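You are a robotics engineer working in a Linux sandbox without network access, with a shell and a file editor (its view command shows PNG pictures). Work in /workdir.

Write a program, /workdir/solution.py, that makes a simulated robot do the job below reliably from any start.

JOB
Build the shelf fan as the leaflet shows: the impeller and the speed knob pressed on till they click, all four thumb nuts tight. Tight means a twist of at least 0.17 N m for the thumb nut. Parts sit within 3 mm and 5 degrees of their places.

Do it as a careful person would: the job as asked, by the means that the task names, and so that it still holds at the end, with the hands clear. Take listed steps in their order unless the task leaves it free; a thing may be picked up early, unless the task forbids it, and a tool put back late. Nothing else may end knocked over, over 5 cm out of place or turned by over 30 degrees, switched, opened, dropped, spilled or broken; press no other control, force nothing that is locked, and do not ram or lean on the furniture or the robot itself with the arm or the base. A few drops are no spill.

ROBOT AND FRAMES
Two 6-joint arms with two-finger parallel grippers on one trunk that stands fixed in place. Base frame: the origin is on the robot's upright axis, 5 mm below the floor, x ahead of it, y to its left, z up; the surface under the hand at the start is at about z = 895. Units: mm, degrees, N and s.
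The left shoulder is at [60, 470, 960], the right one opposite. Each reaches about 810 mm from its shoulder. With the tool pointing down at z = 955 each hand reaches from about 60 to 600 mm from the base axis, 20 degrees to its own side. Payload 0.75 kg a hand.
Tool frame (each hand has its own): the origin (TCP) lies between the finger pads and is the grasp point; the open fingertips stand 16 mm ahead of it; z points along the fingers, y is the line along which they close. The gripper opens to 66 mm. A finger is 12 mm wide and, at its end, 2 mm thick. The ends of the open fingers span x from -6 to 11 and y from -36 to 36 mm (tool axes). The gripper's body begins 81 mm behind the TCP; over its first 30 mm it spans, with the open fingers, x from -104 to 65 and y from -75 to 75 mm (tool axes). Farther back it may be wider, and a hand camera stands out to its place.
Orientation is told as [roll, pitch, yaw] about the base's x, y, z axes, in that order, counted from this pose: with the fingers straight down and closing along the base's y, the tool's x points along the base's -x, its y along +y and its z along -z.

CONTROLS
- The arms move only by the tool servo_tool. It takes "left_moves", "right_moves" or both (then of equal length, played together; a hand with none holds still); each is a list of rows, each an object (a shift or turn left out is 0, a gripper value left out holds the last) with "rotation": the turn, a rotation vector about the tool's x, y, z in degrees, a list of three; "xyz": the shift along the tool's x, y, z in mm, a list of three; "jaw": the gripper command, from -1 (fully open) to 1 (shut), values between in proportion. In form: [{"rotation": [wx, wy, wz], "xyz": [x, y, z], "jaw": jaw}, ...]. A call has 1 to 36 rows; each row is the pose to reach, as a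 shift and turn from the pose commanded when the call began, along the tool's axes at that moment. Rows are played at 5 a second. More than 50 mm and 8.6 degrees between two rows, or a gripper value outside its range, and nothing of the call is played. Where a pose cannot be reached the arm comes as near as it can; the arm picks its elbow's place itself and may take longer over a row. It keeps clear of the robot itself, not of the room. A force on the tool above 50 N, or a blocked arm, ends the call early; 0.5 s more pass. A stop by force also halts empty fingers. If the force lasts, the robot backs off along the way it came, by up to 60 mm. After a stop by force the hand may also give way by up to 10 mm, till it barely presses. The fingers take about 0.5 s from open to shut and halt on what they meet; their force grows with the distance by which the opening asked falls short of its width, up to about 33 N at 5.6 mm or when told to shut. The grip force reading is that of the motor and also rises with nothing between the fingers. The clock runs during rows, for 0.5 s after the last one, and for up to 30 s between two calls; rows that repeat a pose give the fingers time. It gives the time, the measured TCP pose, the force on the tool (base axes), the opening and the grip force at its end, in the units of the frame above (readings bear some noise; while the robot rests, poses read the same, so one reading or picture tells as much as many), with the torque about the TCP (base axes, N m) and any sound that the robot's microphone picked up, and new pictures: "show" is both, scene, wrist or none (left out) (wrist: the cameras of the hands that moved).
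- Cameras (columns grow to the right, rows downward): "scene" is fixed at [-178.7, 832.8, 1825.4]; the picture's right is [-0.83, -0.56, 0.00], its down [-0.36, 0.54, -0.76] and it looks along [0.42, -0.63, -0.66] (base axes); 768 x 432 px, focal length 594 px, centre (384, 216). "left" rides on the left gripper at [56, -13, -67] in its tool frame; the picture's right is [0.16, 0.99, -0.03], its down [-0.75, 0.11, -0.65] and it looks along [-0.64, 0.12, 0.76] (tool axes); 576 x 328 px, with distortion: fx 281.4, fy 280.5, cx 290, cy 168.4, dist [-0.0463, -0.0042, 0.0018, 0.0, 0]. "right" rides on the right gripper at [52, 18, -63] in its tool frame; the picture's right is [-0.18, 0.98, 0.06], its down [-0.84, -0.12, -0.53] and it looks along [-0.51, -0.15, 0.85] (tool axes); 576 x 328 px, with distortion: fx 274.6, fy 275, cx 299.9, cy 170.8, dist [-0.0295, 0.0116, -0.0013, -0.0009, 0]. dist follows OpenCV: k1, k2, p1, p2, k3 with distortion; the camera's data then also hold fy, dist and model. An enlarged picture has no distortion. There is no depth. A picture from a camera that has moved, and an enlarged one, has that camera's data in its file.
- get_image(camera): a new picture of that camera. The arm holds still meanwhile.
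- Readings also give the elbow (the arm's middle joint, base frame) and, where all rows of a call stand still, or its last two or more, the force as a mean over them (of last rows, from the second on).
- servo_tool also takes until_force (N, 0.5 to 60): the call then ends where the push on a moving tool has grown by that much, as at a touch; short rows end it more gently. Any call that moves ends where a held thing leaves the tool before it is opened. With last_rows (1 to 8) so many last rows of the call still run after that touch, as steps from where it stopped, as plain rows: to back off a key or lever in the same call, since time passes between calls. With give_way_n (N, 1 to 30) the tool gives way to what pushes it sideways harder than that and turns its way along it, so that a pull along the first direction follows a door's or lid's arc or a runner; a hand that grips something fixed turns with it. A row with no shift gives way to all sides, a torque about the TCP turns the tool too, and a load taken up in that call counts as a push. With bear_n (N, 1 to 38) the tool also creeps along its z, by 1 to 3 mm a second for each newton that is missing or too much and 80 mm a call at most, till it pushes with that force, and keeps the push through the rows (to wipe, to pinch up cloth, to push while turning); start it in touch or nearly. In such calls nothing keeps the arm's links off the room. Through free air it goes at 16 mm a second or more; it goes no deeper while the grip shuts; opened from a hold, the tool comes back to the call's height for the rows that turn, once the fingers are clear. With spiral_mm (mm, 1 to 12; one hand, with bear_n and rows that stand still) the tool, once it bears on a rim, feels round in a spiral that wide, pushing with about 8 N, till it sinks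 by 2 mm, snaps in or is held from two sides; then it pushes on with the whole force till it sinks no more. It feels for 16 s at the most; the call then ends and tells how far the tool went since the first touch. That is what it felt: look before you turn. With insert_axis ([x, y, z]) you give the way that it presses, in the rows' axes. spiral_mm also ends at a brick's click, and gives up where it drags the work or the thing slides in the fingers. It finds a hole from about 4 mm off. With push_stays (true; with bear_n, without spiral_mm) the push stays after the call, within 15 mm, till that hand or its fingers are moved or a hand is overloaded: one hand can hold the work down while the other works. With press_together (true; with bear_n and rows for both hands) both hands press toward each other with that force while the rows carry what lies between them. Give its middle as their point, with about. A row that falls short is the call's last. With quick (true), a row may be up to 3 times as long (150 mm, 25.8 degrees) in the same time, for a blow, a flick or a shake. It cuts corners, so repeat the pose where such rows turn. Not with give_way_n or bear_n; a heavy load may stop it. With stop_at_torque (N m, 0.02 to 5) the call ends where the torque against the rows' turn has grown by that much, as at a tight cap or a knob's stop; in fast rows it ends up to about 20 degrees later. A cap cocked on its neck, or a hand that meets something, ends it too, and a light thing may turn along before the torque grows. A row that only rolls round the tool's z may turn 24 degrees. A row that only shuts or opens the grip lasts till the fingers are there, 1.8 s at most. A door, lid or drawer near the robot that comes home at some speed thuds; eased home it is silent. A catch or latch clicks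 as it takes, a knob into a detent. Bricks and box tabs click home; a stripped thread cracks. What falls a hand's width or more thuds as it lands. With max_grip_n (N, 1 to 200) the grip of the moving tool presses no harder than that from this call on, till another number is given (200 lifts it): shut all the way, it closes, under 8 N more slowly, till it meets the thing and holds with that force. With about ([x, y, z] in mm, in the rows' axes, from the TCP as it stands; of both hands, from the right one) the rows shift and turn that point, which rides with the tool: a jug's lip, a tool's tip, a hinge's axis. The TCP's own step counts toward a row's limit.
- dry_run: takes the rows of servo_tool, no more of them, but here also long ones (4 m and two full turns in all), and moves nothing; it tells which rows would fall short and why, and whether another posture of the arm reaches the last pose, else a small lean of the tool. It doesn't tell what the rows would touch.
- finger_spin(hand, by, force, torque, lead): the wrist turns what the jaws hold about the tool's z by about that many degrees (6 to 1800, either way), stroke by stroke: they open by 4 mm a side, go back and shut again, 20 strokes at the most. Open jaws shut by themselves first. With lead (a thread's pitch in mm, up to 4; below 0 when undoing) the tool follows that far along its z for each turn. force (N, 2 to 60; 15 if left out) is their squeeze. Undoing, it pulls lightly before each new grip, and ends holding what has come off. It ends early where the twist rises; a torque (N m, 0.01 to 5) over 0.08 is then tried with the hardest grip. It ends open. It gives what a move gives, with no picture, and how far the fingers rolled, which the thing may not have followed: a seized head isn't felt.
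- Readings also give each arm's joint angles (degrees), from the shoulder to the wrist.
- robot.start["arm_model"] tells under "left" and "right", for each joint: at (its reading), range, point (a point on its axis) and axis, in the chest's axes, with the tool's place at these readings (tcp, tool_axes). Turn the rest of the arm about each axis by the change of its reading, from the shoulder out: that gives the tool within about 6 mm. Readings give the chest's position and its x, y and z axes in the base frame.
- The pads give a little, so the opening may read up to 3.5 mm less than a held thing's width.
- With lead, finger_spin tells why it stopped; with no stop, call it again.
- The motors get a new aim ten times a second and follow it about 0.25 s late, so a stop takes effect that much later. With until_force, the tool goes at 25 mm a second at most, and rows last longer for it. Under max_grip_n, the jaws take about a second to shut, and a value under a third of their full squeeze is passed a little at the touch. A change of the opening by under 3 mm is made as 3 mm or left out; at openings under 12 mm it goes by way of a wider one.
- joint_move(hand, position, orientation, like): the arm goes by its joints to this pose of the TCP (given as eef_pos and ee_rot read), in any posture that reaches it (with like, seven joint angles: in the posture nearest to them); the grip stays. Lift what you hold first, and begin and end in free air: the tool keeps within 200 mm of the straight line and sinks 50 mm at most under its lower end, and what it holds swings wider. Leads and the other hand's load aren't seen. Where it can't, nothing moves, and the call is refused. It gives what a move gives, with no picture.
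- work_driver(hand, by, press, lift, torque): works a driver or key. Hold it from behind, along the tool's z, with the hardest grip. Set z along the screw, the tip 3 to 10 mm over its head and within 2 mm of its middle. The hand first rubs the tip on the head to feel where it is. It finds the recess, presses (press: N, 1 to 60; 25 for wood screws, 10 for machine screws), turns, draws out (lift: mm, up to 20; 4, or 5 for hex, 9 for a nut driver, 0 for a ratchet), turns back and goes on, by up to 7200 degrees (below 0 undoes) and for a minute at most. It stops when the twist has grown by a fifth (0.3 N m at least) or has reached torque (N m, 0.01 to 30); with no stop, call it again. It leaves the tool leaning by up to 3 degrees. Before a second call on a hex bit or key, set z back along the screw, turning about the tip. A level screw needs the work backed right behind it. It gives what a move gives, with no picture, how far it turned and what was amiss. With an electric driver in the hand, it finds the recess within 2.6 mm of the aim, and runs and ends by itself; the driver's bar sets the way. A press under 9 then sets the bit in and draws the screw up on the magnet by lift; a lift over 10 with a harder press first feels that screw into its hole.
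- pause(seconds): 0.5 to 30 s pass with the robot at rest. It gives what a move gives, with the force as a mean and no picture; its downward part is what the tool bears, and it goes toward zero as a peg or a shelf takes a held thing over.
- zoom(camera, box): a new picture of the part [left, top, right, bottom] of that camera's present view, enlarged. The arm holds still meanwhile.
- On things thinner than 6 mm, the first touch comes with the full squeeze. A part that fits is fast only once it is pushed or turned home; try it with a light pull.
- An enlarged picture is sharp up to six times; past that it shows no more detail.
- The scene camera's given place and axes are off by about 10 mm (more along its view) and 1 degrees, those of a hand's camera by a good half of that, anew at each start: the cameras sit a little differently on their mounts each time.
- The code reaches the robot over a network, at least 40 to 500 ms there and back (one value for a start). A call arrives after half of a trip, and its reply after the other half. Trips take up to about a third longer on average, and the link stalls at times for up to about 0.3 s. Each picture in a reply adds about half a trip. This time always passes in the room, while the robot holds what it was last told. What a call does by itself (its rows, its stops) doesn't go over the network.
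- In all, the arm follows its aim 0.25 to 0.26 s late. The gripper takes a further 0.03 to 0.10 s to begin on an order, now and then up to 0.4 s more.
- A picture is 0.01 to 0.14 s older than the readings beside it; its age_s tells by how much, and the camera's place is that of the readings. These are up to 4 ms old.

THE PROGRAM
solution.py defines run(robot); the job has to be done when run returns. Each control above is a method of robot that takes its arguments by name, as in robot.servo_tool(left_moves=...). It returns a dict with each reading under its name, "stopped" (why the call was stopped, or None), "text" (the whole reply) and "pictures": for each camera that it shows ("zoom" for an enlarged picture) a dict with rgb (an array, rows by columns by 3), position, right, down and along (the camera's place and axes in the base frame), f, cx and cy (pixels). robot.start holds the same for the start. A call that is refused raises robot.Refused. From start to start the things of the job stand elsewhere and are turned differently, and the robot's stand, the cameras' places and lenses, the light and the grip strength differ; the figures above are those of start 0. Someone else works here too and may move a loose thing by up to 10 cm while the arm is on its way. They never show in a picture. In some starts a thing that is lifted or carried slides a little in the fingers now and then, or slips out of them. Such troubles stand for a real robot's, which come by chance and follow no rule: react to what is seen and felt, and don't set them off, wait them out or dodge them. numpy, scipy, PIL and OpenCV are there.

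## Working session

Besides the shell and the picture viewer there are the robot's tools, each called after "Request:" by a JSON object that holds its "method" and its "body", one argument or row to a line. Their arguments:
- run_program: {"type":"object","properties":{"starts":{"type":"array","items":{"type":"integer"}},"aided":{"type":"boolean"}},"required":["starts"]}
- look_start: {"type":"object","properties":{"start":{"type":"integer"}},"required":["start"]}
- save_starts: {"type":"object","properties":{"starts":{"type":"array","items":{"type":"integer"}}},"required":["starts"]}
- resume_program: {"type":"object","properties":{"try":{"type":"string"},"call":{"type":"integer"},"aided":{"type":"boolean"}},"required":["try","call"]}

Start 0 reads:
time_s: 0.0
left_eef_pos: [316.2, 275.2, 1114.8]
left_ee_rot: [0.7, 0.9, 0.1]
left_ft_force: [-0.4, 0.6, 0.0]
left_ft_torque: [0.01, 0.0, -0.01]
left_grip_width: 65.9
left_gripper_force: 0.0
left_joint angles: [37.2, -5.6, 0.0, 85.9, 0.0, 100.8, 37.2]
left_elbow: [84.0, 452.0, 1263.9]
right_eef_pos: [281.8, -61.7, 1112.3]
right_ee_rot: [-1.2, 0.7, 0.5]
right_ft_force: [0.1, -0.7, 0.0]
right_ft_torque: [0.03, -0.02, 0.0]
right_grip_width: 65.9
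right_gripper_force: 0.0
right_joint angles: [61.4, 27.7, 0.0, 40.0, 0.1, 113.8, 61.0]
right_elbow: [152.1, -300.8, 1198.2]
chest position: [0.0, 0.0, 960.1]
chest axes: [[1.0, 0.0003, 0.0], [-0.0003, 1.0, 0.0], [0.0, 0.0, 1.0]]
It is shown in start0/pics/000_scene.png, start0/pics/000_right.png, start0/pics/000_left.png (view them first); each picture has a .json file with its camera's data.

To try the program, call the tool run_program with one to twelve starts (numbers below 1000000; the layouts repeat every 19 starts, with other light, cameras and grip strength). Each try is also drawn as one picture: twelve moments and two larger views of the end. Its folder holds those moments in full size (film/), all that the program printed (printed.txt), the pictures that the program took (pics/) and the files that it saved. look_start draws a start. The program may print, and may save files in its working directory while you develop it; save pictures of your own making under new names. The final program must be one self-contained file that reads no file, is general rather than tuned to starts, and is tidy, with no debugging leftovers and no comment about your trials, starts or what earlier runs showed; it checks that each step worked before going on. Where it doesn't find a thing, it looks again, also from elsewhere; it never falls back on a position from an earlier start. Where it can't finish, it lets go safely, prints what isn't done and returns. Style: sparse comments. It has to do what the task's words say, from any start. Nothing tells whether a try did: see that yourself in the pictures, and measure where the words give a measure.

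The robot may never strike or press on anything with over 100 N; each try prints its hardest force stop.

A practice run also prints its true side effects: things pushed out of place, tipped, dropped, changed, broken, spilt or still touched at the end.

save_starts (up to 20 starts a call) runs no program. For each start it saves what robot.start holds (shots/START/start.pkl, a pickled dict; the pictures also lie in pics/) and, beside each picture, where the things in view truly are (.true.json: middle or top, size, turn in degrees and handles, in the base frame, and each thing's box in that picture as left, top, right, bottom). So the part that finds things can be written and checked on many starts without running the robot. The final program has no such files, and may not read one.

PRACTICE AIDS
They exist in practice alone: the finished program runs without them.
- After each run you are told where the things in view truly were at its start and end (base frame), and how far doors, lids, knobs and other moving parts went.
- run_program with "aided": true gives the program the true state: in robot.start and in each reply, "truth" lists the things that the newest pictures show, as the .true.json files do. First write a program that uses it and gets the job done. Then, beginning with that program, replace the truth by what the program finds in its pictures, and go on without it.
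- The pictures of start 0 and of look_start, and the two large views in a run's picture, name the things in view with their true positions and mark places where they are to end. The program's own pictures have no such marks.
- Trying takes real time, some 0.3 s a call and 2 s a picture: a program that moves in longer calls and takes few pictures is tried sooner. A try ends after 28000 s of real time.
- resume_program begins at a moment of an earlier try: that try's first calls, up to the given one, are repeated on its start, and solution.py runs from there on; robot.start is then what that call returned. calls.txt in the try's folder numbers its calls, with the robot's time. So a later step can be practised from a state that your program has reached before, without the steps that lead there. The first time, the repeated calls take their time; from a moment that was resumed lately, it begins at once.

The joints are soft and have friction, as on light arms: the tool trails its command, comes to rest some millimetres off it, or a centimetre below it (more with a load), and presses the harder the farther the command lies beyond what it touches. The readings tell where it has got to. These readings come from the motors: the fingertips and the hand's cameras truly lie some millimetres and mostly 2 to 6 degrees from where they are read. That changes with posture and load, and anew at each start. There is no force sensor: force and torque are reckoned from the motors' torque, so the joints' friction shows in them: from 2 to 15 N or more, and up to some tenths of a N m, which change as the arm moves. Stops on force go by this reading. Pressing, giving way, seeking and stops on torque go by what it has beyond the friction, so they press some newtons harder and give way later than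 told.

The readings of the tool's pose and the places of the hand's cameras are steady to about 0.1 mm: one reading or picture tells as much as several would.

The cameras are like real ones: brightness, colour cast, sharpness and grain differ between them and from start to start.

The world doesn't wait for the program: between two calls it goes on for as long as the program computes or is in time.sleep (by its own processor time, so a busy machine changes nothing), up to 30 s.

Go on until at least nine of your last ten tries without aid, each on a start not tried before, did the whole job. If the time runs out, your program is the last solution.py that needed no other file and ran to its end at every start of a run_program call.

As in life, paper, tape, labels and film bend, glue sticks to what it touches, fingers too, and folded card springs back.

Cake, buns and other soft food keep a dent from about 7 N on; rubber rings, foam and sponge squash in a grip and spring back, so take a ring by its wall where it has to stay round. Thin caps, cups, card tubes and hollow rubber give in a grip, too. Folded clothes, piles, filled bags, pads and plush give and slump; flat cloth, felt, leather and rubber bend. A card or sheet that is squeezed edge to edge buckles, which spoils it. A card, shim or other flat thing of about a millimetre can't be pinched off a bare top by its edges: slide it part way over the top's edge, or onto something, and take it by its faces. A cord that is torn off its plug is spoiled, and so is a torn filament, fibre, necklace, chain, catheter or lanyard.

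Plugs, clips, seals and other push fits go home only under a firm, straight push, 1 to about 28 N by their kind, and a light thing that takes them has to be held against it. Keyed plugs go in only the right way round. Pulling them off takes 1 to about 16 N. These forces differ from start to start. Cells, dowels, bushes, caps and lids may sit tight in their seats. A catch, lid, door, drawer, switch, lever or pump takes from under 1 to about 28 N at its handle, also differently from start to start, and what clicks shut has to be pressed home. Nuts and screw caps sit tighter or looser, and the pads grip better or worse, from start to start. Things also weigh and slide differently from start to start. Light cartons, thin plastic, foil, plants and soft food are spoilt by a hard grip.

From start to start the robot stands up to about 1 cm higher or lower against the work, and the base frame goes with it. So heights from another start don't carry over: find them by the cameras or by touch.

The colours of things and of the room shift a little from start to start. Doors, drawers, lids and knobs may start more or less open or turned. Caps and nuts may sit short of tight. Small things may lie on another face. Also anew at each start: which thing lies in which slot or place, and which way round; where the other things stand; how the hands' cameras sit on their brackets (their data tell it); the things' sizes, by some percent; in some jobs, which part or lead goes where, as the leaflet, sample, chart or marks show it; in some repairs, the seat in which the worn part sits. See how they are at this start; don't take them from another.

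```bash
cd /workdir; ls -laR . | head -50; cat start0/pics/*.json; nproc; free -g; python3 -c "import cv2,scipy,numpy;print(cv2.__version__,scipy.__version__,numpy.__version__)"
```

```text
.:
total 16
drwxr-xr-x  4 agent agent 4096 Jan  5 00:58 .
drwxr-xr-x 22 root  root  4096 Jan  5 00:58 ..
drwxr-xr-x  2 agent agent 4096 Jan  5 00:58 pics
drwxr-xr-x  3 agent agent 4096 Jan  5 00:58 start0

./pics:
total 8
drwxr-xr-x 2 agent agent 4096 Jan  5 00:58 .
drwxr-xr-x 4 agent agent 4096 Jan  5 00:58 ..

./start0:
total 12
drwxr-xr-x 3 agent agent 4096 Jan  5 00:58 .
drwxr-xr-x 4 agent agent 4096 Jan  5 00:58 ..
drwxr-xr-x 2 agent agent 4096 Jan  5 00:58 pics

./start0/pics:
total 1108
drwxr-xr-x 2 agent agent   4096 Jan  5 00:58 .
drwxr-xr-x 3 agent agent   4096 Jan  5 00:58 ..
-rw-r--r-- 1 agent agent    271 Jan  1  1970 000_left.json
-rw-r--r-- 1 agent agent 289997 Jan  1  1970 000_left.png
-rw-r--r-- 1 agent agent    278 Jan  1  1970 000_right.json
-rw-r--r-- 1 agent agent 273138 Jan  1  1970 000_right.png
-rw-r--r-- 1 agent agent    197 Jan  1  1970 000_scene.json
-rw-r--r-- 1 agent agent 547250 Jan  1  1970 000_scene.png
{"position": [261.5, 261.9, 1181.9], "right": [-0.1631, 0.9857, 0.0412], "down": [0.7644, 0.0999, 0.637], "along": [0.6237, 0.1353, -0.7699], "f": 281.4, "cx": 290.0, "cy": 168.4, "fy": 280.5, "dist": [-0.0463, -0.0042, 0.0018, 0.0, 0], "model": "radial", "age_s": 0.047}{"position": [231.0, -44.1, 1176.0], "right": [0.1731, 0.9812, -0.0859], "down": [0.8487, -0.1044, 0.5184], "along": [0.4997, -0.1626, -0.8509], "f": 274.6, "cx": 299.9, "cy": 170.8, "fy": 275.0, "dist": [-0.0295, 0.0116, -0.0013, -0.0009, 0], "model": "radial", "age_s": 0.015}{"position": [-178.7, 832.8, 1825.4], "right": [-0.831, -0.5563, 0.0], "down": [-0.3645, 0.5445, -0.7555], "along":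 [0.4203, -0.6278, -0.6552], "f": 593.5, "cx": 384.0, "cy": 216.0, "age_s": 0.084}2
               total        used        free      shared  buff/cache   available
Mem:               3           0           3           0           0           3
Swap:              0           0           0
4.12.0 1.16.1 2.3.5
```

View /workdir/start0/pics/000_scene.png

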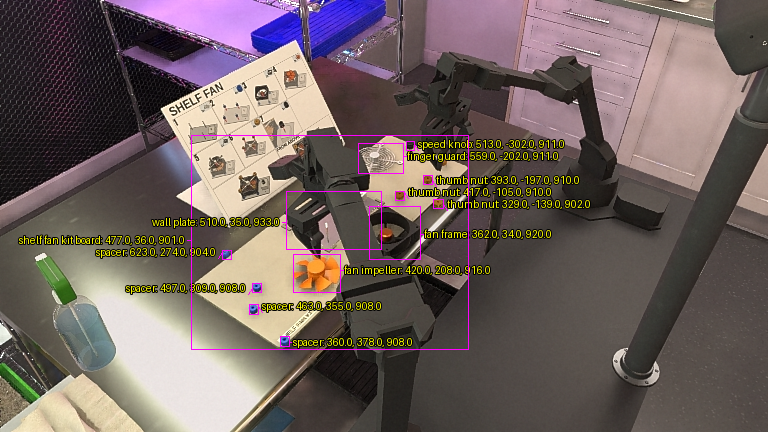

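View /workdir/start0/pics/000_right.png

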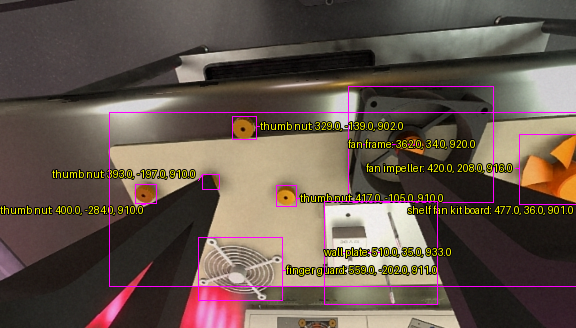

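View /workdir/start0/pics/000_left.png

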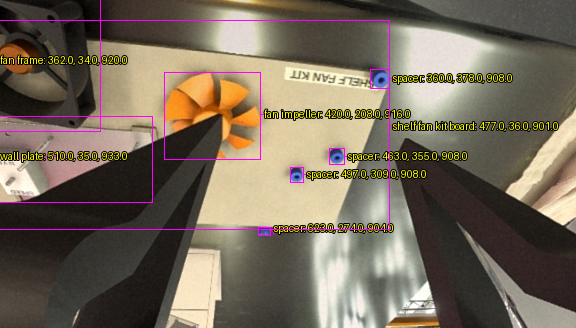

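Request:
{"method": "save_starts", "body": {
  "starts": [0,1,2,3,4,5,6,7,8,9,10,11,12,13,14,15,16,17,18,19]
}}

```text
shots/0: start.pkl, pics/000_scene.true.json, pics/000_right.true.json, pics/000_left.true.json
shots/1: start.pkl, pics/000_scene.true.json, pics/000_right.true.json, pics/000_left.true.json
shots/2: start.pkl, pics/000_scene.true.json, pics/000_right.true.json, pics/000_left.true.json
shots/3: start.pkl, pics/000_scene.true.json, pics/000_right.true.json, pics/000_left.true.json
shots/4: start.pkl, pics/000_scene.true.json, pics/000_right.true.json, pics/000_left.true.json
shots/5: start.pkl, pics/000_scene.true.json, pics/000_right.true.json, pics/000_left.true.json
shots/6: start.pkl, pics/000_scene.true.json, pics/000_right.true.json, pics/000_left.true.json
shots/7: start.pkl, pics/000_scene.true.json, pics/000_right.true.json, pics/000_left.true.json
shots/8: start.pkl, pics/000_scene.true.json, pics/000_right.true.json, pics/000_left.true.json
shots/9: start.pkl, pics/000_scene.true.json, pics/000_right.true.json, pics/000_left.true.json
shots/10: start.pkl, pics/000_scene.true.json, pics/000_right.true.json, pics/000_left.true.json
shots/11: start.pkl, pics/000_scene.true.json, pics/000_right.true.json, pics/000_left.true.json
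shots/12: start.pkl, pics/000_scene.true.json, pics/000_right.true.json, pics/000_left.true.json
shots/13: start.pkl, pics/000_scene.true.json, pics/000_right.true.json, pics/000_left.true.json
shots/14: start.pkl, pics/000_scene.true.json, pics/000_right.true.json, pics/000_left.true.json
shots/15: start.pkl, pics/000_scene.true.json, pics/000_right.true.json, pics/000_left.true.json
shots/16: start.pkl, pics/000_scene.true.json, pics/000_right.true.json, pics/000_left.true.json
shots/17: start.pkl, pics/000_scene.true.json, pics/000_right.true.json, pics/000_left.true.json
shots/18: start.pkl, pics/000_scene.true.json, pics/000_right.true.json, pics/000_left.true.json
shots/19: start.pkl, pics/000_scene.true.json, pics/000_right.true.json, pics/000_left.true.json
```

```bash
cd /workdir; cat > solution.py <<'EOF'
import numpy as np
def run(robot):
    print({k:v for k,v in robot.start.items() if k!='pictures'})
    for box in ([150,35,350,205],[160,80,260,160],[230,40,330,120],[180,130,290,210],[230,90,345,180],[270,170,430,290],[340,130,460,220]):
        r=robot.zoom(camera='scene',box=box)
        print(r['text'])
        print({k:(v if k!='rgb' else v.shape) for k,v in r['pictures']['zoom'].items()})
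EOF
```

```text
(no output)
```

Request:
{"method": "run_program", "body": {
  "starts": [0],
  "aided": true
}}

```text
start 0: the program ran to its end; ended at 2 s after 7 calls; force stops 0; side effects: none; picture: runs/002_start0/film.png
truly, at the start (base frame, mm): fan frame middle [362.0, 34.0, 920.0], turned 171.0 degrees; finger guard middle [559.0, -202.0, 911.0], turned -25.0 degrees; spacer middle [497.0, 309.0, 908.0], turned -65.0 degrees; spacer middle [463.0, 355.0, 908.0], turned -67.0 degrees; spacer middle [623.0, 274.0, 904.0], turned 123.0 degrees; spacer middle [360.0, 378.0, 908.0], turned 135.0 degrees; fan impeller middle [420.0, 208.0, 916.0], turned 80.0 degrees; thumb nut middle [393.0, -197.0, 910.0], turned -109.0 degrees; thumb nut middle [417.0, -105.0, 910.0], turned -45.0 degrees; thumb nut middle [329.0, -139.0, 902.0], turned -83.0 degrees; thumb nut middle [400.0, -284.0, 910.0], turned 51.0 degrees; speed knob middle [513.0, -302.0, 911.0], turned 86.0 degrees; shelf fan kit board middle [477.0, 36.0, 901.0], turned -92.0 degrees; wall plate middle [510.0, 35.0, 933.0], turned -92.0 degrees
truly, at the end (base frame, mm): fan frame middle [362.0, 34.0, 920.0], turned 171.0 degrees; finger guard middle [559.0, -202.0, 911.0], turned -25.0 degrees; spacer middle [497.0, 309.0, 908.0], turned -65.0 degrees; spacer middle [463.0, 355.0, 908.0], turned -67.0 degrees; spacer middle [623.0, 274.0, 904.0], turned 123.0 degrees; spacer middle [360.0, 378.0, 908.0], turned 135.0 degrees; fan impeller middle [420.0, 208.0, 916.0], turned 80.0 degrees; thumb nut middle [393.0, -197.0, 910.0], turned -109.0 degrees; thumb nut middle [417.0, -105.0, 910.0], turned -45.0 degrees; thumb nut middle [329.0, -139.0, 902.0],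 turned -83.0 degrees; thumb nut middle [400.0, -284.0, 910.0], turned 51.0 degrees; speed knob middle [513.0, -302.0, 911.0], turned 86.0 degrees; shelf fan kit board middle [477.0, 36.0, 901.0], turned -92.0 degrees; wall plate middle [510.0, 35.0, 933.0], turned -92.0 degrees
8, 247.4]], 'axis': [[0.0, 0.0, 1.0], [-0.8784, 0.4779, 0.0], [0.0, 0.0, 0.0], [-0.8784, 0.4779, 0.0], [0.4421, 0.8124, 0.3802], [-0.8786, 0.4775, 0.0013], [-0.013, -0.0212, -0.9997]], 'slides': [False, False, False, False, False, False, False], 'tcp': [281.9, -61.8, 152.4], 'tool_axes': [[-0.9999, -0.008, 0.0123], [-0.0083, 0.9997, -0.0211], [-0.0122, -0.0212, -0.9997]]}}}
2.54 times; it has an f, cx and cy of its own
{'position': array([-178.7,  832.8, 1825.4]), 'right': array([-0.831 , -0.5563,  0.    ]), 'down': array([-0.3645,  0.5445, -0.7555]), 'along': array([ 0.4203, -0.6278, -0.6552]), 'f': 1508.1, 'cx': 724.5, 'cy': 460.0, 'age_s': 0.107, 'rgb': (432, 768, 3)}
5.40 times; it has an f, cx and cy of its own
{'position': array([-178.7,  832.8, 1825.4]), 'right': array([-0.831 , -0.5563,  0.    ]), 'down': array([-0.3645,  0.5445, -0.7555]), 'along': array([ 0.4203, -0.6278, -0.6552]), 'f': 3204.7, 'cx': 1323.6, 'cy': 734.4, 'age_s': 0.071, 'rgb': (432, 768, 3)}
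5.40 times; it has an f, cx and cy of its own
{'position': array([-178.7,  832.8, 1825.4]), 'right': array([-0.831 , -0.5563,  0.    ]), 'down': array([-0.3645,  0.5445, -0.7555]), 'along': array([ 0.4203, -0.6278, -0.6552]), 'f': 3204.7, 'cx': 945.6, 'cy': 950.4, 'age_s': 0.081, 'rgb': (432, 768, 3)}
5.40 times; it has an f, cx and cy of its own
{'position': array([-178.7,  832.8, 1825.4]), 'right': array([-0.831 , -0.5563,  0.    ]), 'down': array([-0.3645,  0.5445, -0.7555]), 'along': array([ 0.4203, -0.6278, -0.6552]), 'f': 3204.7, 'cx': 1188.6, 'cy': 464.4, 'age_s': 0.101, 'rgb': (432, 768, 3)}
4.80 times; it has an f, cx and cy of its own
{'position': array([-178.7,  832.8, 1825.4]), 'right': array([-0.831 , -0.5563,  0.    ]), 'down': array([-0.3645,  0.5445, -0.7555]), 'along': array([ 0.4203, -0.6278, -0.6552]), 'f': 2848.6, 'cx': 847.2, 'cy': 604.8, 'age_s': 0.054, 'rgb': (432, 768, 3)}
3.60 times; it has an f, cx and cy of its own
{'position': array([-178.7,  832.8, 1825.4]), 'right': array([-0.831 , -0.5563,  0.    ]), 'down': array([-0.3645,  0.5445, -0.7555]), 'along': array([ 0.4203, -0.6278, -0.6552]), 'f': 2136.4, 'cx': 506.4, 'cy': 165.6, 'age_s': 0.064, 'rgb': (432, 768, 3)}
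4.80 times; it has an f, cx and cy of its own
{'position': array([-178.7,  832.8, 1825.4]), 'right': array([-0.831 , -0.5563,  0.    ]), 'down': array([-0.3645,  0.5445, -0.7555]), 'along': array([ 0.4203, -0.6278, -0.6552]), 'f': 2848.6, 'cx': 307.2, 'cy': 412.8, 'age_s': 0.074, 'rgb': (432, 768, 3)}
```

```bash
cd /workdir; ls -R runs/002_start0; head -c 6000 runs/002_start0/printed.txt; echo; cat runs/002_start0/calls.txt; cat shots/0/pics/000_scene.true.json
```

```text
runs/002_start0:
calls.txt
film
film.png
pics
printed.txt
solution.py

runs/002_start0/film:
00_0s.png
01_0s.png
02_0s.png
03_0s.png
04_0s.png
05_0s.png
06_2s.png
07_2s.png
08_2s.png
09_2s.png
10_2s.png
11_2s.png

runs/002_start0/pics:
000_left.json
000_left.png
000_right.json
000_right.png
000_scene.json
000_scene.png
001_zoom.json
001_zoom.png
002_zoom.json
002_zoom.png
003_zoom.json
003_zoom.png
004_zoom.json
004_zoom.png
005_zoom.json
005_zoom.png
006_zoom.json
006_zoom.png
007_zoom.json
007_zoom.png
{'stopped': None, 'text': 'time_s: 0.0\nleft_eef_pos: [316.2, 275.2, 1114.8]\nleft_ee_rot: [0.7, 0.9, 0.1]\nleft_ft_force: [-0.4, 0.6, 0.0]\nleft_ft_torque: [0.01, 0.0, -0.01]\nleft_grip_width: 65.9\nleft_gripper_force: 0.0\nleft_joint angles: [37.2, -5.6, 0.0, 85.9, 0.0, 100.8, 37.2]\nleft_elbow: [84.0, 452.0, 1263.9]\nright_eef_pos: [281.8, -61.7, 1112.3]\nright_ee_rot: [-1.2, 0.7, 0.5]\nright_ft_force: [0.1, -0.7, 0.0]\nright_ft_torque: [0.03, -0.02, 0.0]\nright_grip_width: 65.9\nright_gripper_force: 0.0\nright_joint angles: [61.4, 27.7, 0.0, 40.0, 0.1, 113.8, 61.0]\nright_elbow: [152.1, -300.8, 1198.2]\nchest position: [0.0, 0.0, 960.1]\nchest axes: [[1.0, 0.0003, 0.0], [-0.0003, 1.0, 0.0], [0.0, 0.0, 1.0]]', 'time_s': 0.0, 'left_eef_pos': [316.2, 275.2, 1114.8], 'left_ee_rot': [0.7, 0.9, 0.1],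 'left_ft_force': [-0.4, 0.6, 0.0], 'left_ft_torque': [0.01, 0.0, -0.01], 'left_grip_width': 65.9, 'left_gripper_force': 0.0, 'left_joint angles': [37.2, -5.6, 0.0, 85.9, 0.0, 100.8, 37.2], 'left_elbow': [84.0, 452.0, 1263.9], 'right_eef_pos': [281.8, -61.7, 1112.3], 'right_ee_rot': [-1.2, 0.7, 0.5], 'right_ft_force': [0.1, -0.7, 0.0], 'right_ft_torque': [0.03, -0.02, 0.0], 'right_grip_width': 65.9, 'right_gripper_force': 0.0, 'right_joint angles': [61.4, 27.7, 0.0, 40.0, 0.1, 113.8, 61.0], 'right_elbow': [152.1, -300.8, 1198.2], 'chest position': [0.0, 0.0, 960.1], 'chest axes': [[1.0, 0.0003, 0.0], [-0.0003, 1.0, 0.0], [0.0, 0.0, 1.0]], 'truth': [{'name': 'fan frame', 'centre': [362.0, 34.0, 920.0], 'size': [111.0, 111.0, 35.0], 'yaw': 171.0, 'tilt': 0, 'foot_top_z': [903.0, 938.0]}, {'name': 'finger guard', 'centre': [559.0, -202.0, 911.0], 'size': [112.0, 112.0, 16.0], 'yaw': -25.0, 'tilt': 0, 'foot_top_z': [903.0, 919.0]}, {'name': 'spacer', 'centre': [497.0, 309.0, 908.0], 'size': [17.0, 17.0, 11.0], 'yaw': -65.0, 'tilt': 0, 'foot_top_z': [903.0, 914.0]}, {'name': 'spacer', 'centre': [463.0, 355.0, 908.0], 'size': [17.0, 17.0, 11.0], 'yaw': -67.0, 'tilt': 0, 'foot_top_z': [903.0, 914.0]}, {'name': 'spacer', 'centre': [623.0, 274.0, 904.0], 'size': [17.0, 17.0, 11.0], 'yaw': 123.0, 'tilt': 31, 'foot_top_z': [893.0, 915.0]}, {'name': 'spacer', 'centre': [360.0, 378.0, 908.0], 'size': [17.0, 17.0, 11.0], 'yaw': 135.0, 'tilt': 0, 'foot_top_z': [903.0, 914.0]}, {'name': 'fan impeller', 'centre': [420.0, 208.0, 916.0], 'size': [100.0, 100.0, 28.0], 'yaw': 80.0, 'tilt': 0, 'foot_top_z': [903.0, 930.0]}, {'name': 'thumb nut', 'centre': [393.0, -197.0, 910.0], 'size': [23.0, 23.0, 14.0], 'yaw': -109.0, 'tilt': 0, 'foot_top_z': [903.0, 916.0]}, {'name': 'thumb nut', 'centre':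 [417.0, -105.0, 910.0], 'size': [23.0, 23.0, 14.0], 'yaw': -45.0, 'tilt': 0, 'foot_top_z': [903.0, 916.0]}, {'name': 'thumb nut', 'centre': [329.0, -139.0, 902.0], 'size': [23.0, 23.0, 14.0], 'yaw': -83.0, 'tilt': 0, 'foot_top_z': [895.0, 909.0]}, {'name': 'thumb nut', 'centre': [400.0, -284.0, 910.0], 'size': [23.0, 23.0, 14.0], 'yaw': 51.0, 'tilt': 0, 'foot_top_z': [903.0, 916.0]}, {'name': 'speed knob', 'centre': [513.0, -302.0, 911.0], 'size': [21.0, 21.0, 16.0], 'yaw': 86.0, 'tilt': 0, 'foot_top_z': [903.0, 919.0]}, {'name': 'shelf fan kit board', 'centre': [477.0, 36.0, 901.0], 'size': [707.0, 260.0, 12.0], 'yaw': -92.0, 'tilt': 0, 'foot_top_z': [895.0, 907.0]}, {'name': 'wall plate', 'centre': [510.0, 35.0, 933.0], 'size': [195.0, 130.0, 62.0], 'yaw': -92.0, 'tilt': 0, 'foot_top_z': [903.0, 964.0]}], 'arm_model': {'left': {'at': [37.25, -5.55, 0.0, 85.93, -0.01, 100.81, 37.23], 'range': [[-175.0, 175.0], [-104.0, 70.0], [0.0, 0.0], [2.0, 178.0], [-175.0, 175.0], [-105.0, 126.0], [-175.0, 175.0]], 'point': [[60.0, 470.0, -48.1], [60.0, 470.0, 0.0], [60.0, 470.0, 0.0], [84.1, 451.7, 304.4], [241.1, 332.3, 337.8], [319.5, 272.7, 354.5], [317.8, 274.0, 249.8]], 'axis': [[0.0, 0.0, -1.0], [0.6052, 0.796, 0.0], [0.0, 0.0, 0.0], [0.6052, 0.796, 0.0], [-0.7848, 0.5967, -0.1671], [0.6052, 0.7961, 0.0002], [0.0164, -0.0127, 0.9998]], 'slides': [False, False, False, False, False, False, False], 'tcp': [316.3, 275.2, 154.8], 'tool_axes': [[-0.9999, -0.0007, 0.0156], [-0.0005, 0.9999, 0.0128], [-0.0156, 0.0127, -0.9998]]}, 'right': {'at': [61.45, 27.67, 0.0, 39.98, 0.08, 113.77, 60.97], 'range': [[-175.0, 175.0], [-104.0, 70.0], [0.0, 0.0], [2.0, 178.0], [-175.0, 175.0], [-105.0, 126.0], [-175.0, 175.0]], 'point': [[60.0, -470.0, -48.0], [60.0, -470.0, 0.0], [60.0, -470.0, 0.0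], [151.8, -301.3, 238.0], [240.2, -138.8, 314.1], [284.4, -57.6, 352.1], [283.1, -59.8, 247.4]], 'axis': [[0.0, 0.0, 1.0], [-0.8784, 0.4779, 0.0], [0.0, 0.0, 0.0], [-0.8784, 0.4779, 0.0], [0.4421, 0.8124, 0.3802], [-0.8786, 0.4775, 0.0013], [-0.013, -0.0212, -0.9997]], 'slides': [False, False, False, False, False, False, False], 'tcp': [281.9, -61.8, 152.4], 'tool_axes': [[-0.9999, -0.008, 0.0123], [-0.0083, 0.9997, -0.0211], [-0.0122, -0.0212, -0.9997]]}}}
2.54 times; it has an f, cx and cy of its own
{'position': array([-178.7,  832.8, 1825.4]), 'right': array([-0.831 , -0.5563,  0.    ]), 'down': array([-0.3645,  0.5445, -0.7555]), 'along': array([ 0.4203, -0.6278, -0.6552]), 'f': 1508.1, 'cx': 724.5, 'cy': 460.0, 'age_s': 0.107, 'rgb': (432, 768, 3)}
5.40 times; it has an f, cx and cy of its own
{'position': array([-178.7,  832.8, 1825.4]), 'right': array([-0.831 , -0.5563,  0.    ]), 'down': array([-0.3645,  0.5445, -0.7555]), 'along': array([ 0.4203, -0.6278, -0.6552]), 'f': 3204.7, 'cx': 1323.6, 'cy': 734.4, 'age_s': 0.071, 'rgb': (432, 768, 3)}
5.40 times; it has an f, cx and cy of its own
{'position': array([-178.7,  832.8, 1825.4]), 'right': array([-0.831 , -0.5563,  0.    ]), 'down': array([-0.3645,  0.5445, -0.7555]), 'along': array([ 0.4203, -0.6278, -0.6552]), 'f': 3204.7, 'cx': 945.6, 'cy': 950.4, 'age_s': 0.081, 'rgb': (432, 768, 3)}
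5.40 times; it has an f, cx and cy of its own
{'position': array([-178.7,  832.8, 1825.4]), 'right': array([-0.831 , -0.5563,  0.    ]), 'down': array([-0.3645,  0.5445, -0.7555]), 'along': array([ 0.4203, -0.6278,
1 0.1 s zoom
2 0.3 s zoom
3 0.5 s zoom
4 0.8 s zoom
5 1.0 s zoom
6 1.2 s zoom
7 1.4 s zoom
{"time_s": 0.0, "things": [{"name": "fan frame", "centre": [362.0, 34.0, 920.0], "size": [111.0, 111.0, 35.0], "yaw": 171.0, "tilt": 0, "foot_top_z": [903.0, 938.0], "box": [369, 206, 420, 259]}, {"name": "finger guard", "centre": [559.0, -202.0, 911.0], "size": [112.0, 112.0, 16.0], "yaw": -25.0, "tilt": 0, "foot_top_z": [903.0, 919.0], "box": [358, 143, 403, 173]}, {"name": "spacer", "centre": [497.0, 309.0, 908.0], "size": [17.0, 17.0, 11.0], "yaw": -65.0, "tilt": 0, "foot_top_z": [903.0, 914.0], "box": [252, 283, 261, 292]}, {"name": "spacer", "centre": [463.0, 355.0, 908.0], "size": [17.0, 17.0, 11.0], "yaw": -67.0, "tilt": 0, "foot_top_z": [903.0, 914.0], "box": [249, 304, 258, 314]}, {"name": "spacer", "centre": [623.0, 274.0, 904.0], "size": [17.0, 17.0, 11.0], "yaw": 123.0, "tilt": 31, "foot_top_z": [893.0, 915.0], "box": [222, 250, 231, 259]}, {"name": "spacer", "centre": [360.0, 378.0, 908.0], "size": [17.0, 17.0, 11.0], "yaw": 135.0, "tilt": 0, "foot_top_z": [903.0, 914.0], "box": [280, 336, 289, 346]}, {"name": "fan impeller", "centre": [420.0, 208.0, 916.0], "size": [100.0, 100.0, 28.0], "yaw": 80.0, "tilt": 0, "foot_top_z": [903.0, 930.0], "box": [293, 254, 340, 292]}, {"name": "thumb nut", "centre": [393.0, -197.0, 910.0], "size": [23.0, 23.0, 14.0], "yaw": -109.0, "tilt": 0, "foot_top_z": [903.0, 916.0], "box": [423, 175, 432, 184]}, {"name": "thumb nut", "centre": [417.0, -105.0, 910.0], "size": [23.0, 23.0, 14.0], "yaw": -45.0, "tilt": 0, "foot_top_z":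 [903.0, 916.0], "box": [395, 191, 404, 200]}, {"name": "thumb nut", "centre": [329.0, -139.0, 902.0], "size": [23.0, 23.0, 14.0], "yaw": -83.0, "tilt": 0, "foot_top_z": [895.0, 909.0], "box": [433, 199, 443, 208]}, {"name": "thumb nut", "centre": [400.0, -284.0, 910.0], "size": [23.0, 23.0, 14.0], "yaw": 51.0, "tilt": 0, "foot_top_z": [903.0, 916.0]}, {"name": "speed knob", "centre": [513.0, -302.0, 911.0], "size": [21.0, 21.0, 16.0], "yaw": 86.0, "tilt": 0, "foot_top_z": [903.0, 919.0], "box": [406, 141, 414, 150]}, {"name": "shelf fan kit board", "centre": [477.0, 36.0, 901.0], "size": [707.0, 260.0, 12.0], "yaw": -92.0, "tilt": 0, "foot_top_z": [895.0, 907.0], "box": [191, 135, 468, 349]}, {"name": "wall plate", "centre": [510.0, 35.0, 933.0], "size": [195.0, 130.0, 62.0], "yaw": -92.0, "tilt": 0, "foot_top_z": [903.0, 964.0], "box": [286, 191, 381, 249]}]}
```

View /workdir/runs/002_start0/pics/001_zoom.png

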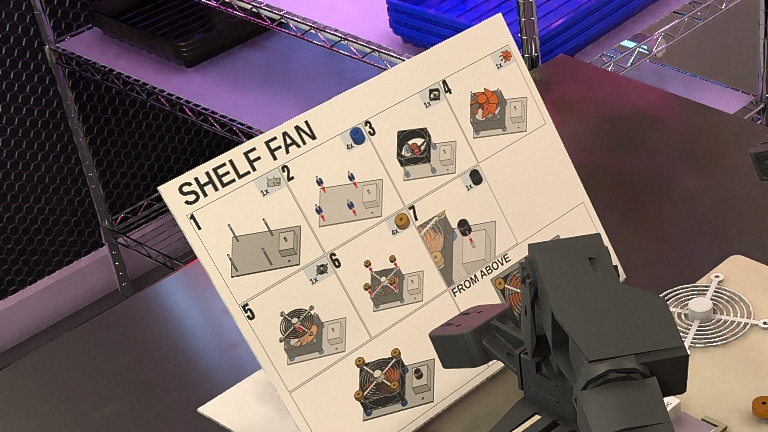

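View /workdir/runs/002_start0/pics/002_zoom.png

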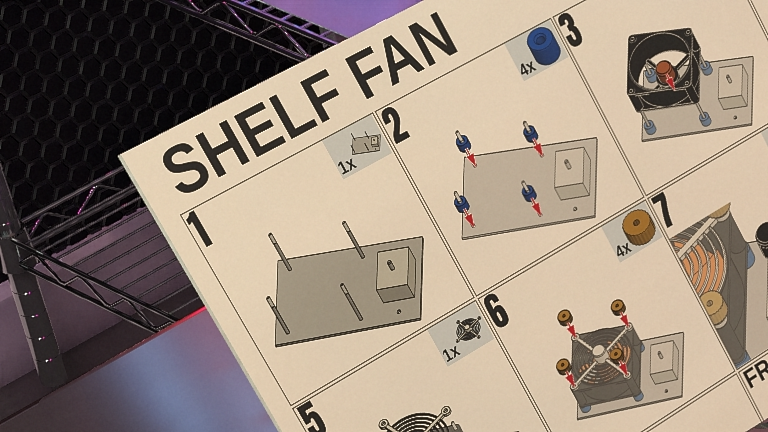

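View /workdir/runs/002_start0/pics/003_zoom.png

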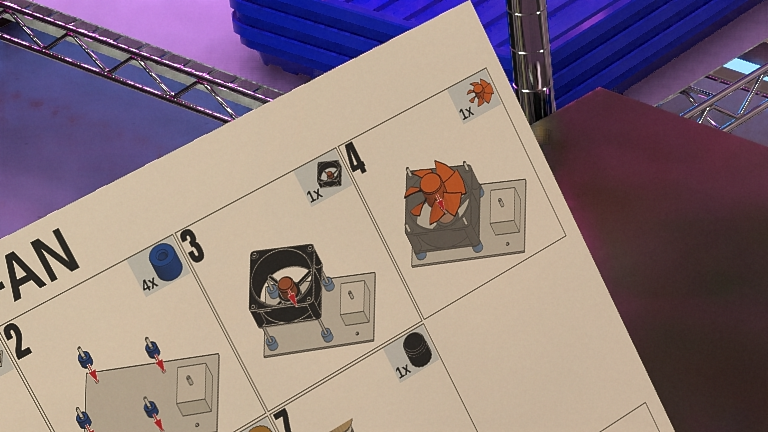

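View /workdir/runs/002_start0/pics/004_zoom.png

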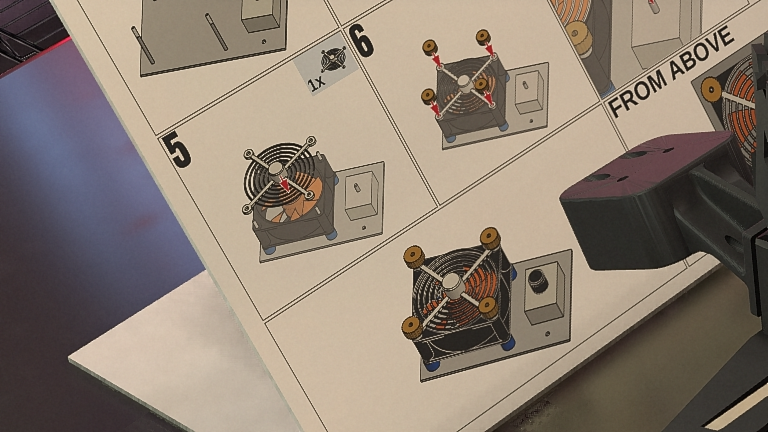

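View /workdir/runs/002_start0/film.png

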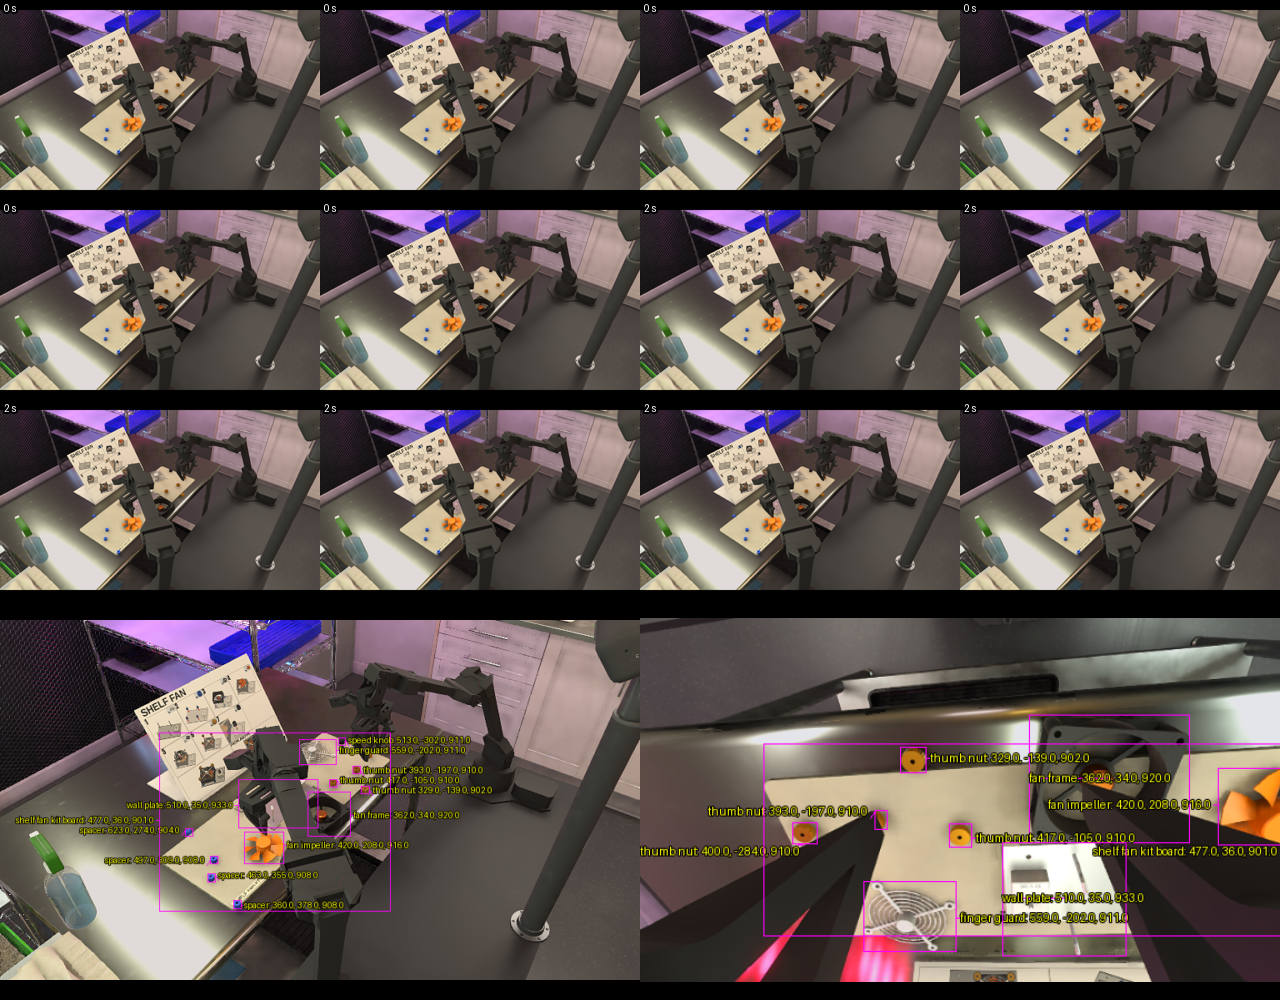

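```bash
cd /workdir; cat > lay.py <<'EOF'
import json,pickle,glob
for s in range(20):
    seen={}
    for c in ('scene','left','right'):
        for t in json.load(open(f'shots/{s}/pics/000_{c}.true.json'))['things']:
            seen[(t['name'],tuple(t['centre']))]=t
    st=pickle.load(open(f'shots/{s}/start.pkl','rb'))
    print('---',s,st['left_eef_pos'],st['right_eef_pos'],st['pictures']['scene']['position'],st['pictures']['scene']['f'],st['pictures']['left']['f'],st['pictures']['right']['f'], st['pictures']['left']['rgb'].shape)
    for k,t in sorted(seen.items()):
        print('   ',t['name'][:12].ljust(12),[int(v) for v in t['centre']],[int(v) for v in t['size']],int(t['yaw']),t['tilt'],[int(v) for v in t['foot_top_z']], {k:v for k,v in t.items() if k not in('name','centre','size','yaw','tilt','foot_top_z','box')} or '')
EOF
python3 lay.py | head -120
python3 - <<'EOF'
from PIL import Image
import pickle
ims=[Image.fromarray(pickle.load(open(f'/workdir/shots/{s}/start.pkl','rb'))['pictures']['scene']['rgb']) for s in range(20)]
W=Image.new('RGB',(512*4,288*5))
for i,m in enumerate(ims): W.paste(m.resize((512,288)),((i%4)*512,(i//4)*288))
W.save('/workdir/pics/all_scene.png')
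EOF
```

```text
--- 0 [316.2, 275.2, 1114.8] [281.8, -61.7, 1112.3] [-178.7  832.8 1825.4] 593.5 281.4 274.6 (328, 576, 3)
    fan frame    [362, 34, 920] [111, 111, 35] 171 0 [903, 938] 
    fan impeller [420, 208, 916] [100, 100, 28] 80 0 [903, 930] 
    finger guard [559, -202, 911] [112, 112, 16] -25 0 [903, 919] 
    shelf fan ki [477, 36, 901] [707, 260, 12] -92 0 [895, 907] 
    spacer       [360, 378, 908] [17, 17, 11] 135 0 [903, 914] 
    spacer       [463, 355, 908] [17, 17, 11] -67 0 [903, 914] 
    spacer       [497, 309, 908] [17, 17, 11] -65 0 [903, 914] 
    spacer       [623, 274, 904] [17, 17, 11] 123 31 [893, 915] 
    speed knob   [513, -302, 911] [21, 21, 16] 86 0 [903, 919] 
    thumb nut    [329, -139, 902] [23, 23, 14] -83 0 [895, 909] 
    thumb nut    [393, -197, 910] [23, 23, 14] -109 0 [903, 916] 
    thumb nut    [400, -284, 910] [23, 23, 14] 51 0 [903, 916] 
    thumb nut    [417, -105, 910] [23, 23, 14] -45 0 [903, 916] 
    wall plate   [510, 35, 933] [195, 130, 62] -92 0 [903, 964] 
--- 1 [307.5, 284.2, 1151.4] [283.8, -52.3, 1100.6] [ 183.2  583.  1780.9] 430.4 214.9 222.3 (328, 576, 3)
    fan frame    [469, 222, 909] [117, 117, 37] -79 0 [890, 927] 
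    fan impeller [331, 238, 905] [105, 105, 29] -134 0 [890, 919] 
    fan leaflet  [686, 92, 1015] [420, 193, 265] -91 0 [882, 1148] 
    finger guard [457, -155, 899] [117, 117, 17] -16 0 [890, 907] 
    misting bott [537, 607, 997] [98, 72, 229] 173 0 [882, 1111] 
    shelf fan ki [415, 37, 889] [739, 272, 13] -87 0 [882, 895] 
    spacer       [289, 319, 896] [18, 18, 12] 148 0 [890, 902] 
    spacer       [316, 445, 888] [18, 18, 12] 162 0 [882, 894] 
    spacer       [485, 366, 896] [18, 18, 12] -30 0 [890, 902] 
    spacer       [492, 334, 896] [18, 18, 12] -110 0 [890, 902] 
    speed knob   [528, -310, 899] [22, 22, 17] -177 0 [890, 907] 
    thumb nut    [293, -244, 897] [24, 24, 15] -13 0 [890, 905] 
    thumb nut    [334, -123, 897] [24, 24, 15] 85 0 [890, 905] 
    thumb nut    [362, -171, 897] [24, 24, 15] -37 0 [890, 905] 
    thumb nut    [382, -239, 897] [24, 24, 15] 145 0 [890, 905] 
    wall plate   [449, 38, 922] [204, 136, 65] -87 0 [890, 955] 
--- 2 [320.0, 726.0, 1108.1] [276.6, -83.8, 1117.0] [ 353.7  839.9 1874.5] 593.5 235.9 242.8 (328, 576, 3)
    fan frame    [531, 107, 925] [116, 116, 37] 97 0 [906, 943] 
    fan impeller [387, 108, 921] [105, 105, 29] -105 0 [906, 935] 
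    finger guard [485, -273, 915] [117, 117, 17] 79 0 [906, 923] 
    misting bott [645, 457, 1013] [98, 72, 229] 164 0 [898, 1127] Traceback (most recent call last):
  File "/workdir/lay.py", line 10, in <module>
    print('   ',t['name'][:12].ljust(12),[int(v) for v in t['centre']],[int(v) for v in t['size']],int(t['yaw']),t['tilt'],[int(v) for v in t['foot_top_z']], {k:v for k,v in t.items() if k not in('name','centre','size','yaw','tilt','foot_top_z','box')} or '')
                                                                                        ~^^^^^^^^
KeyError: 'size'
```

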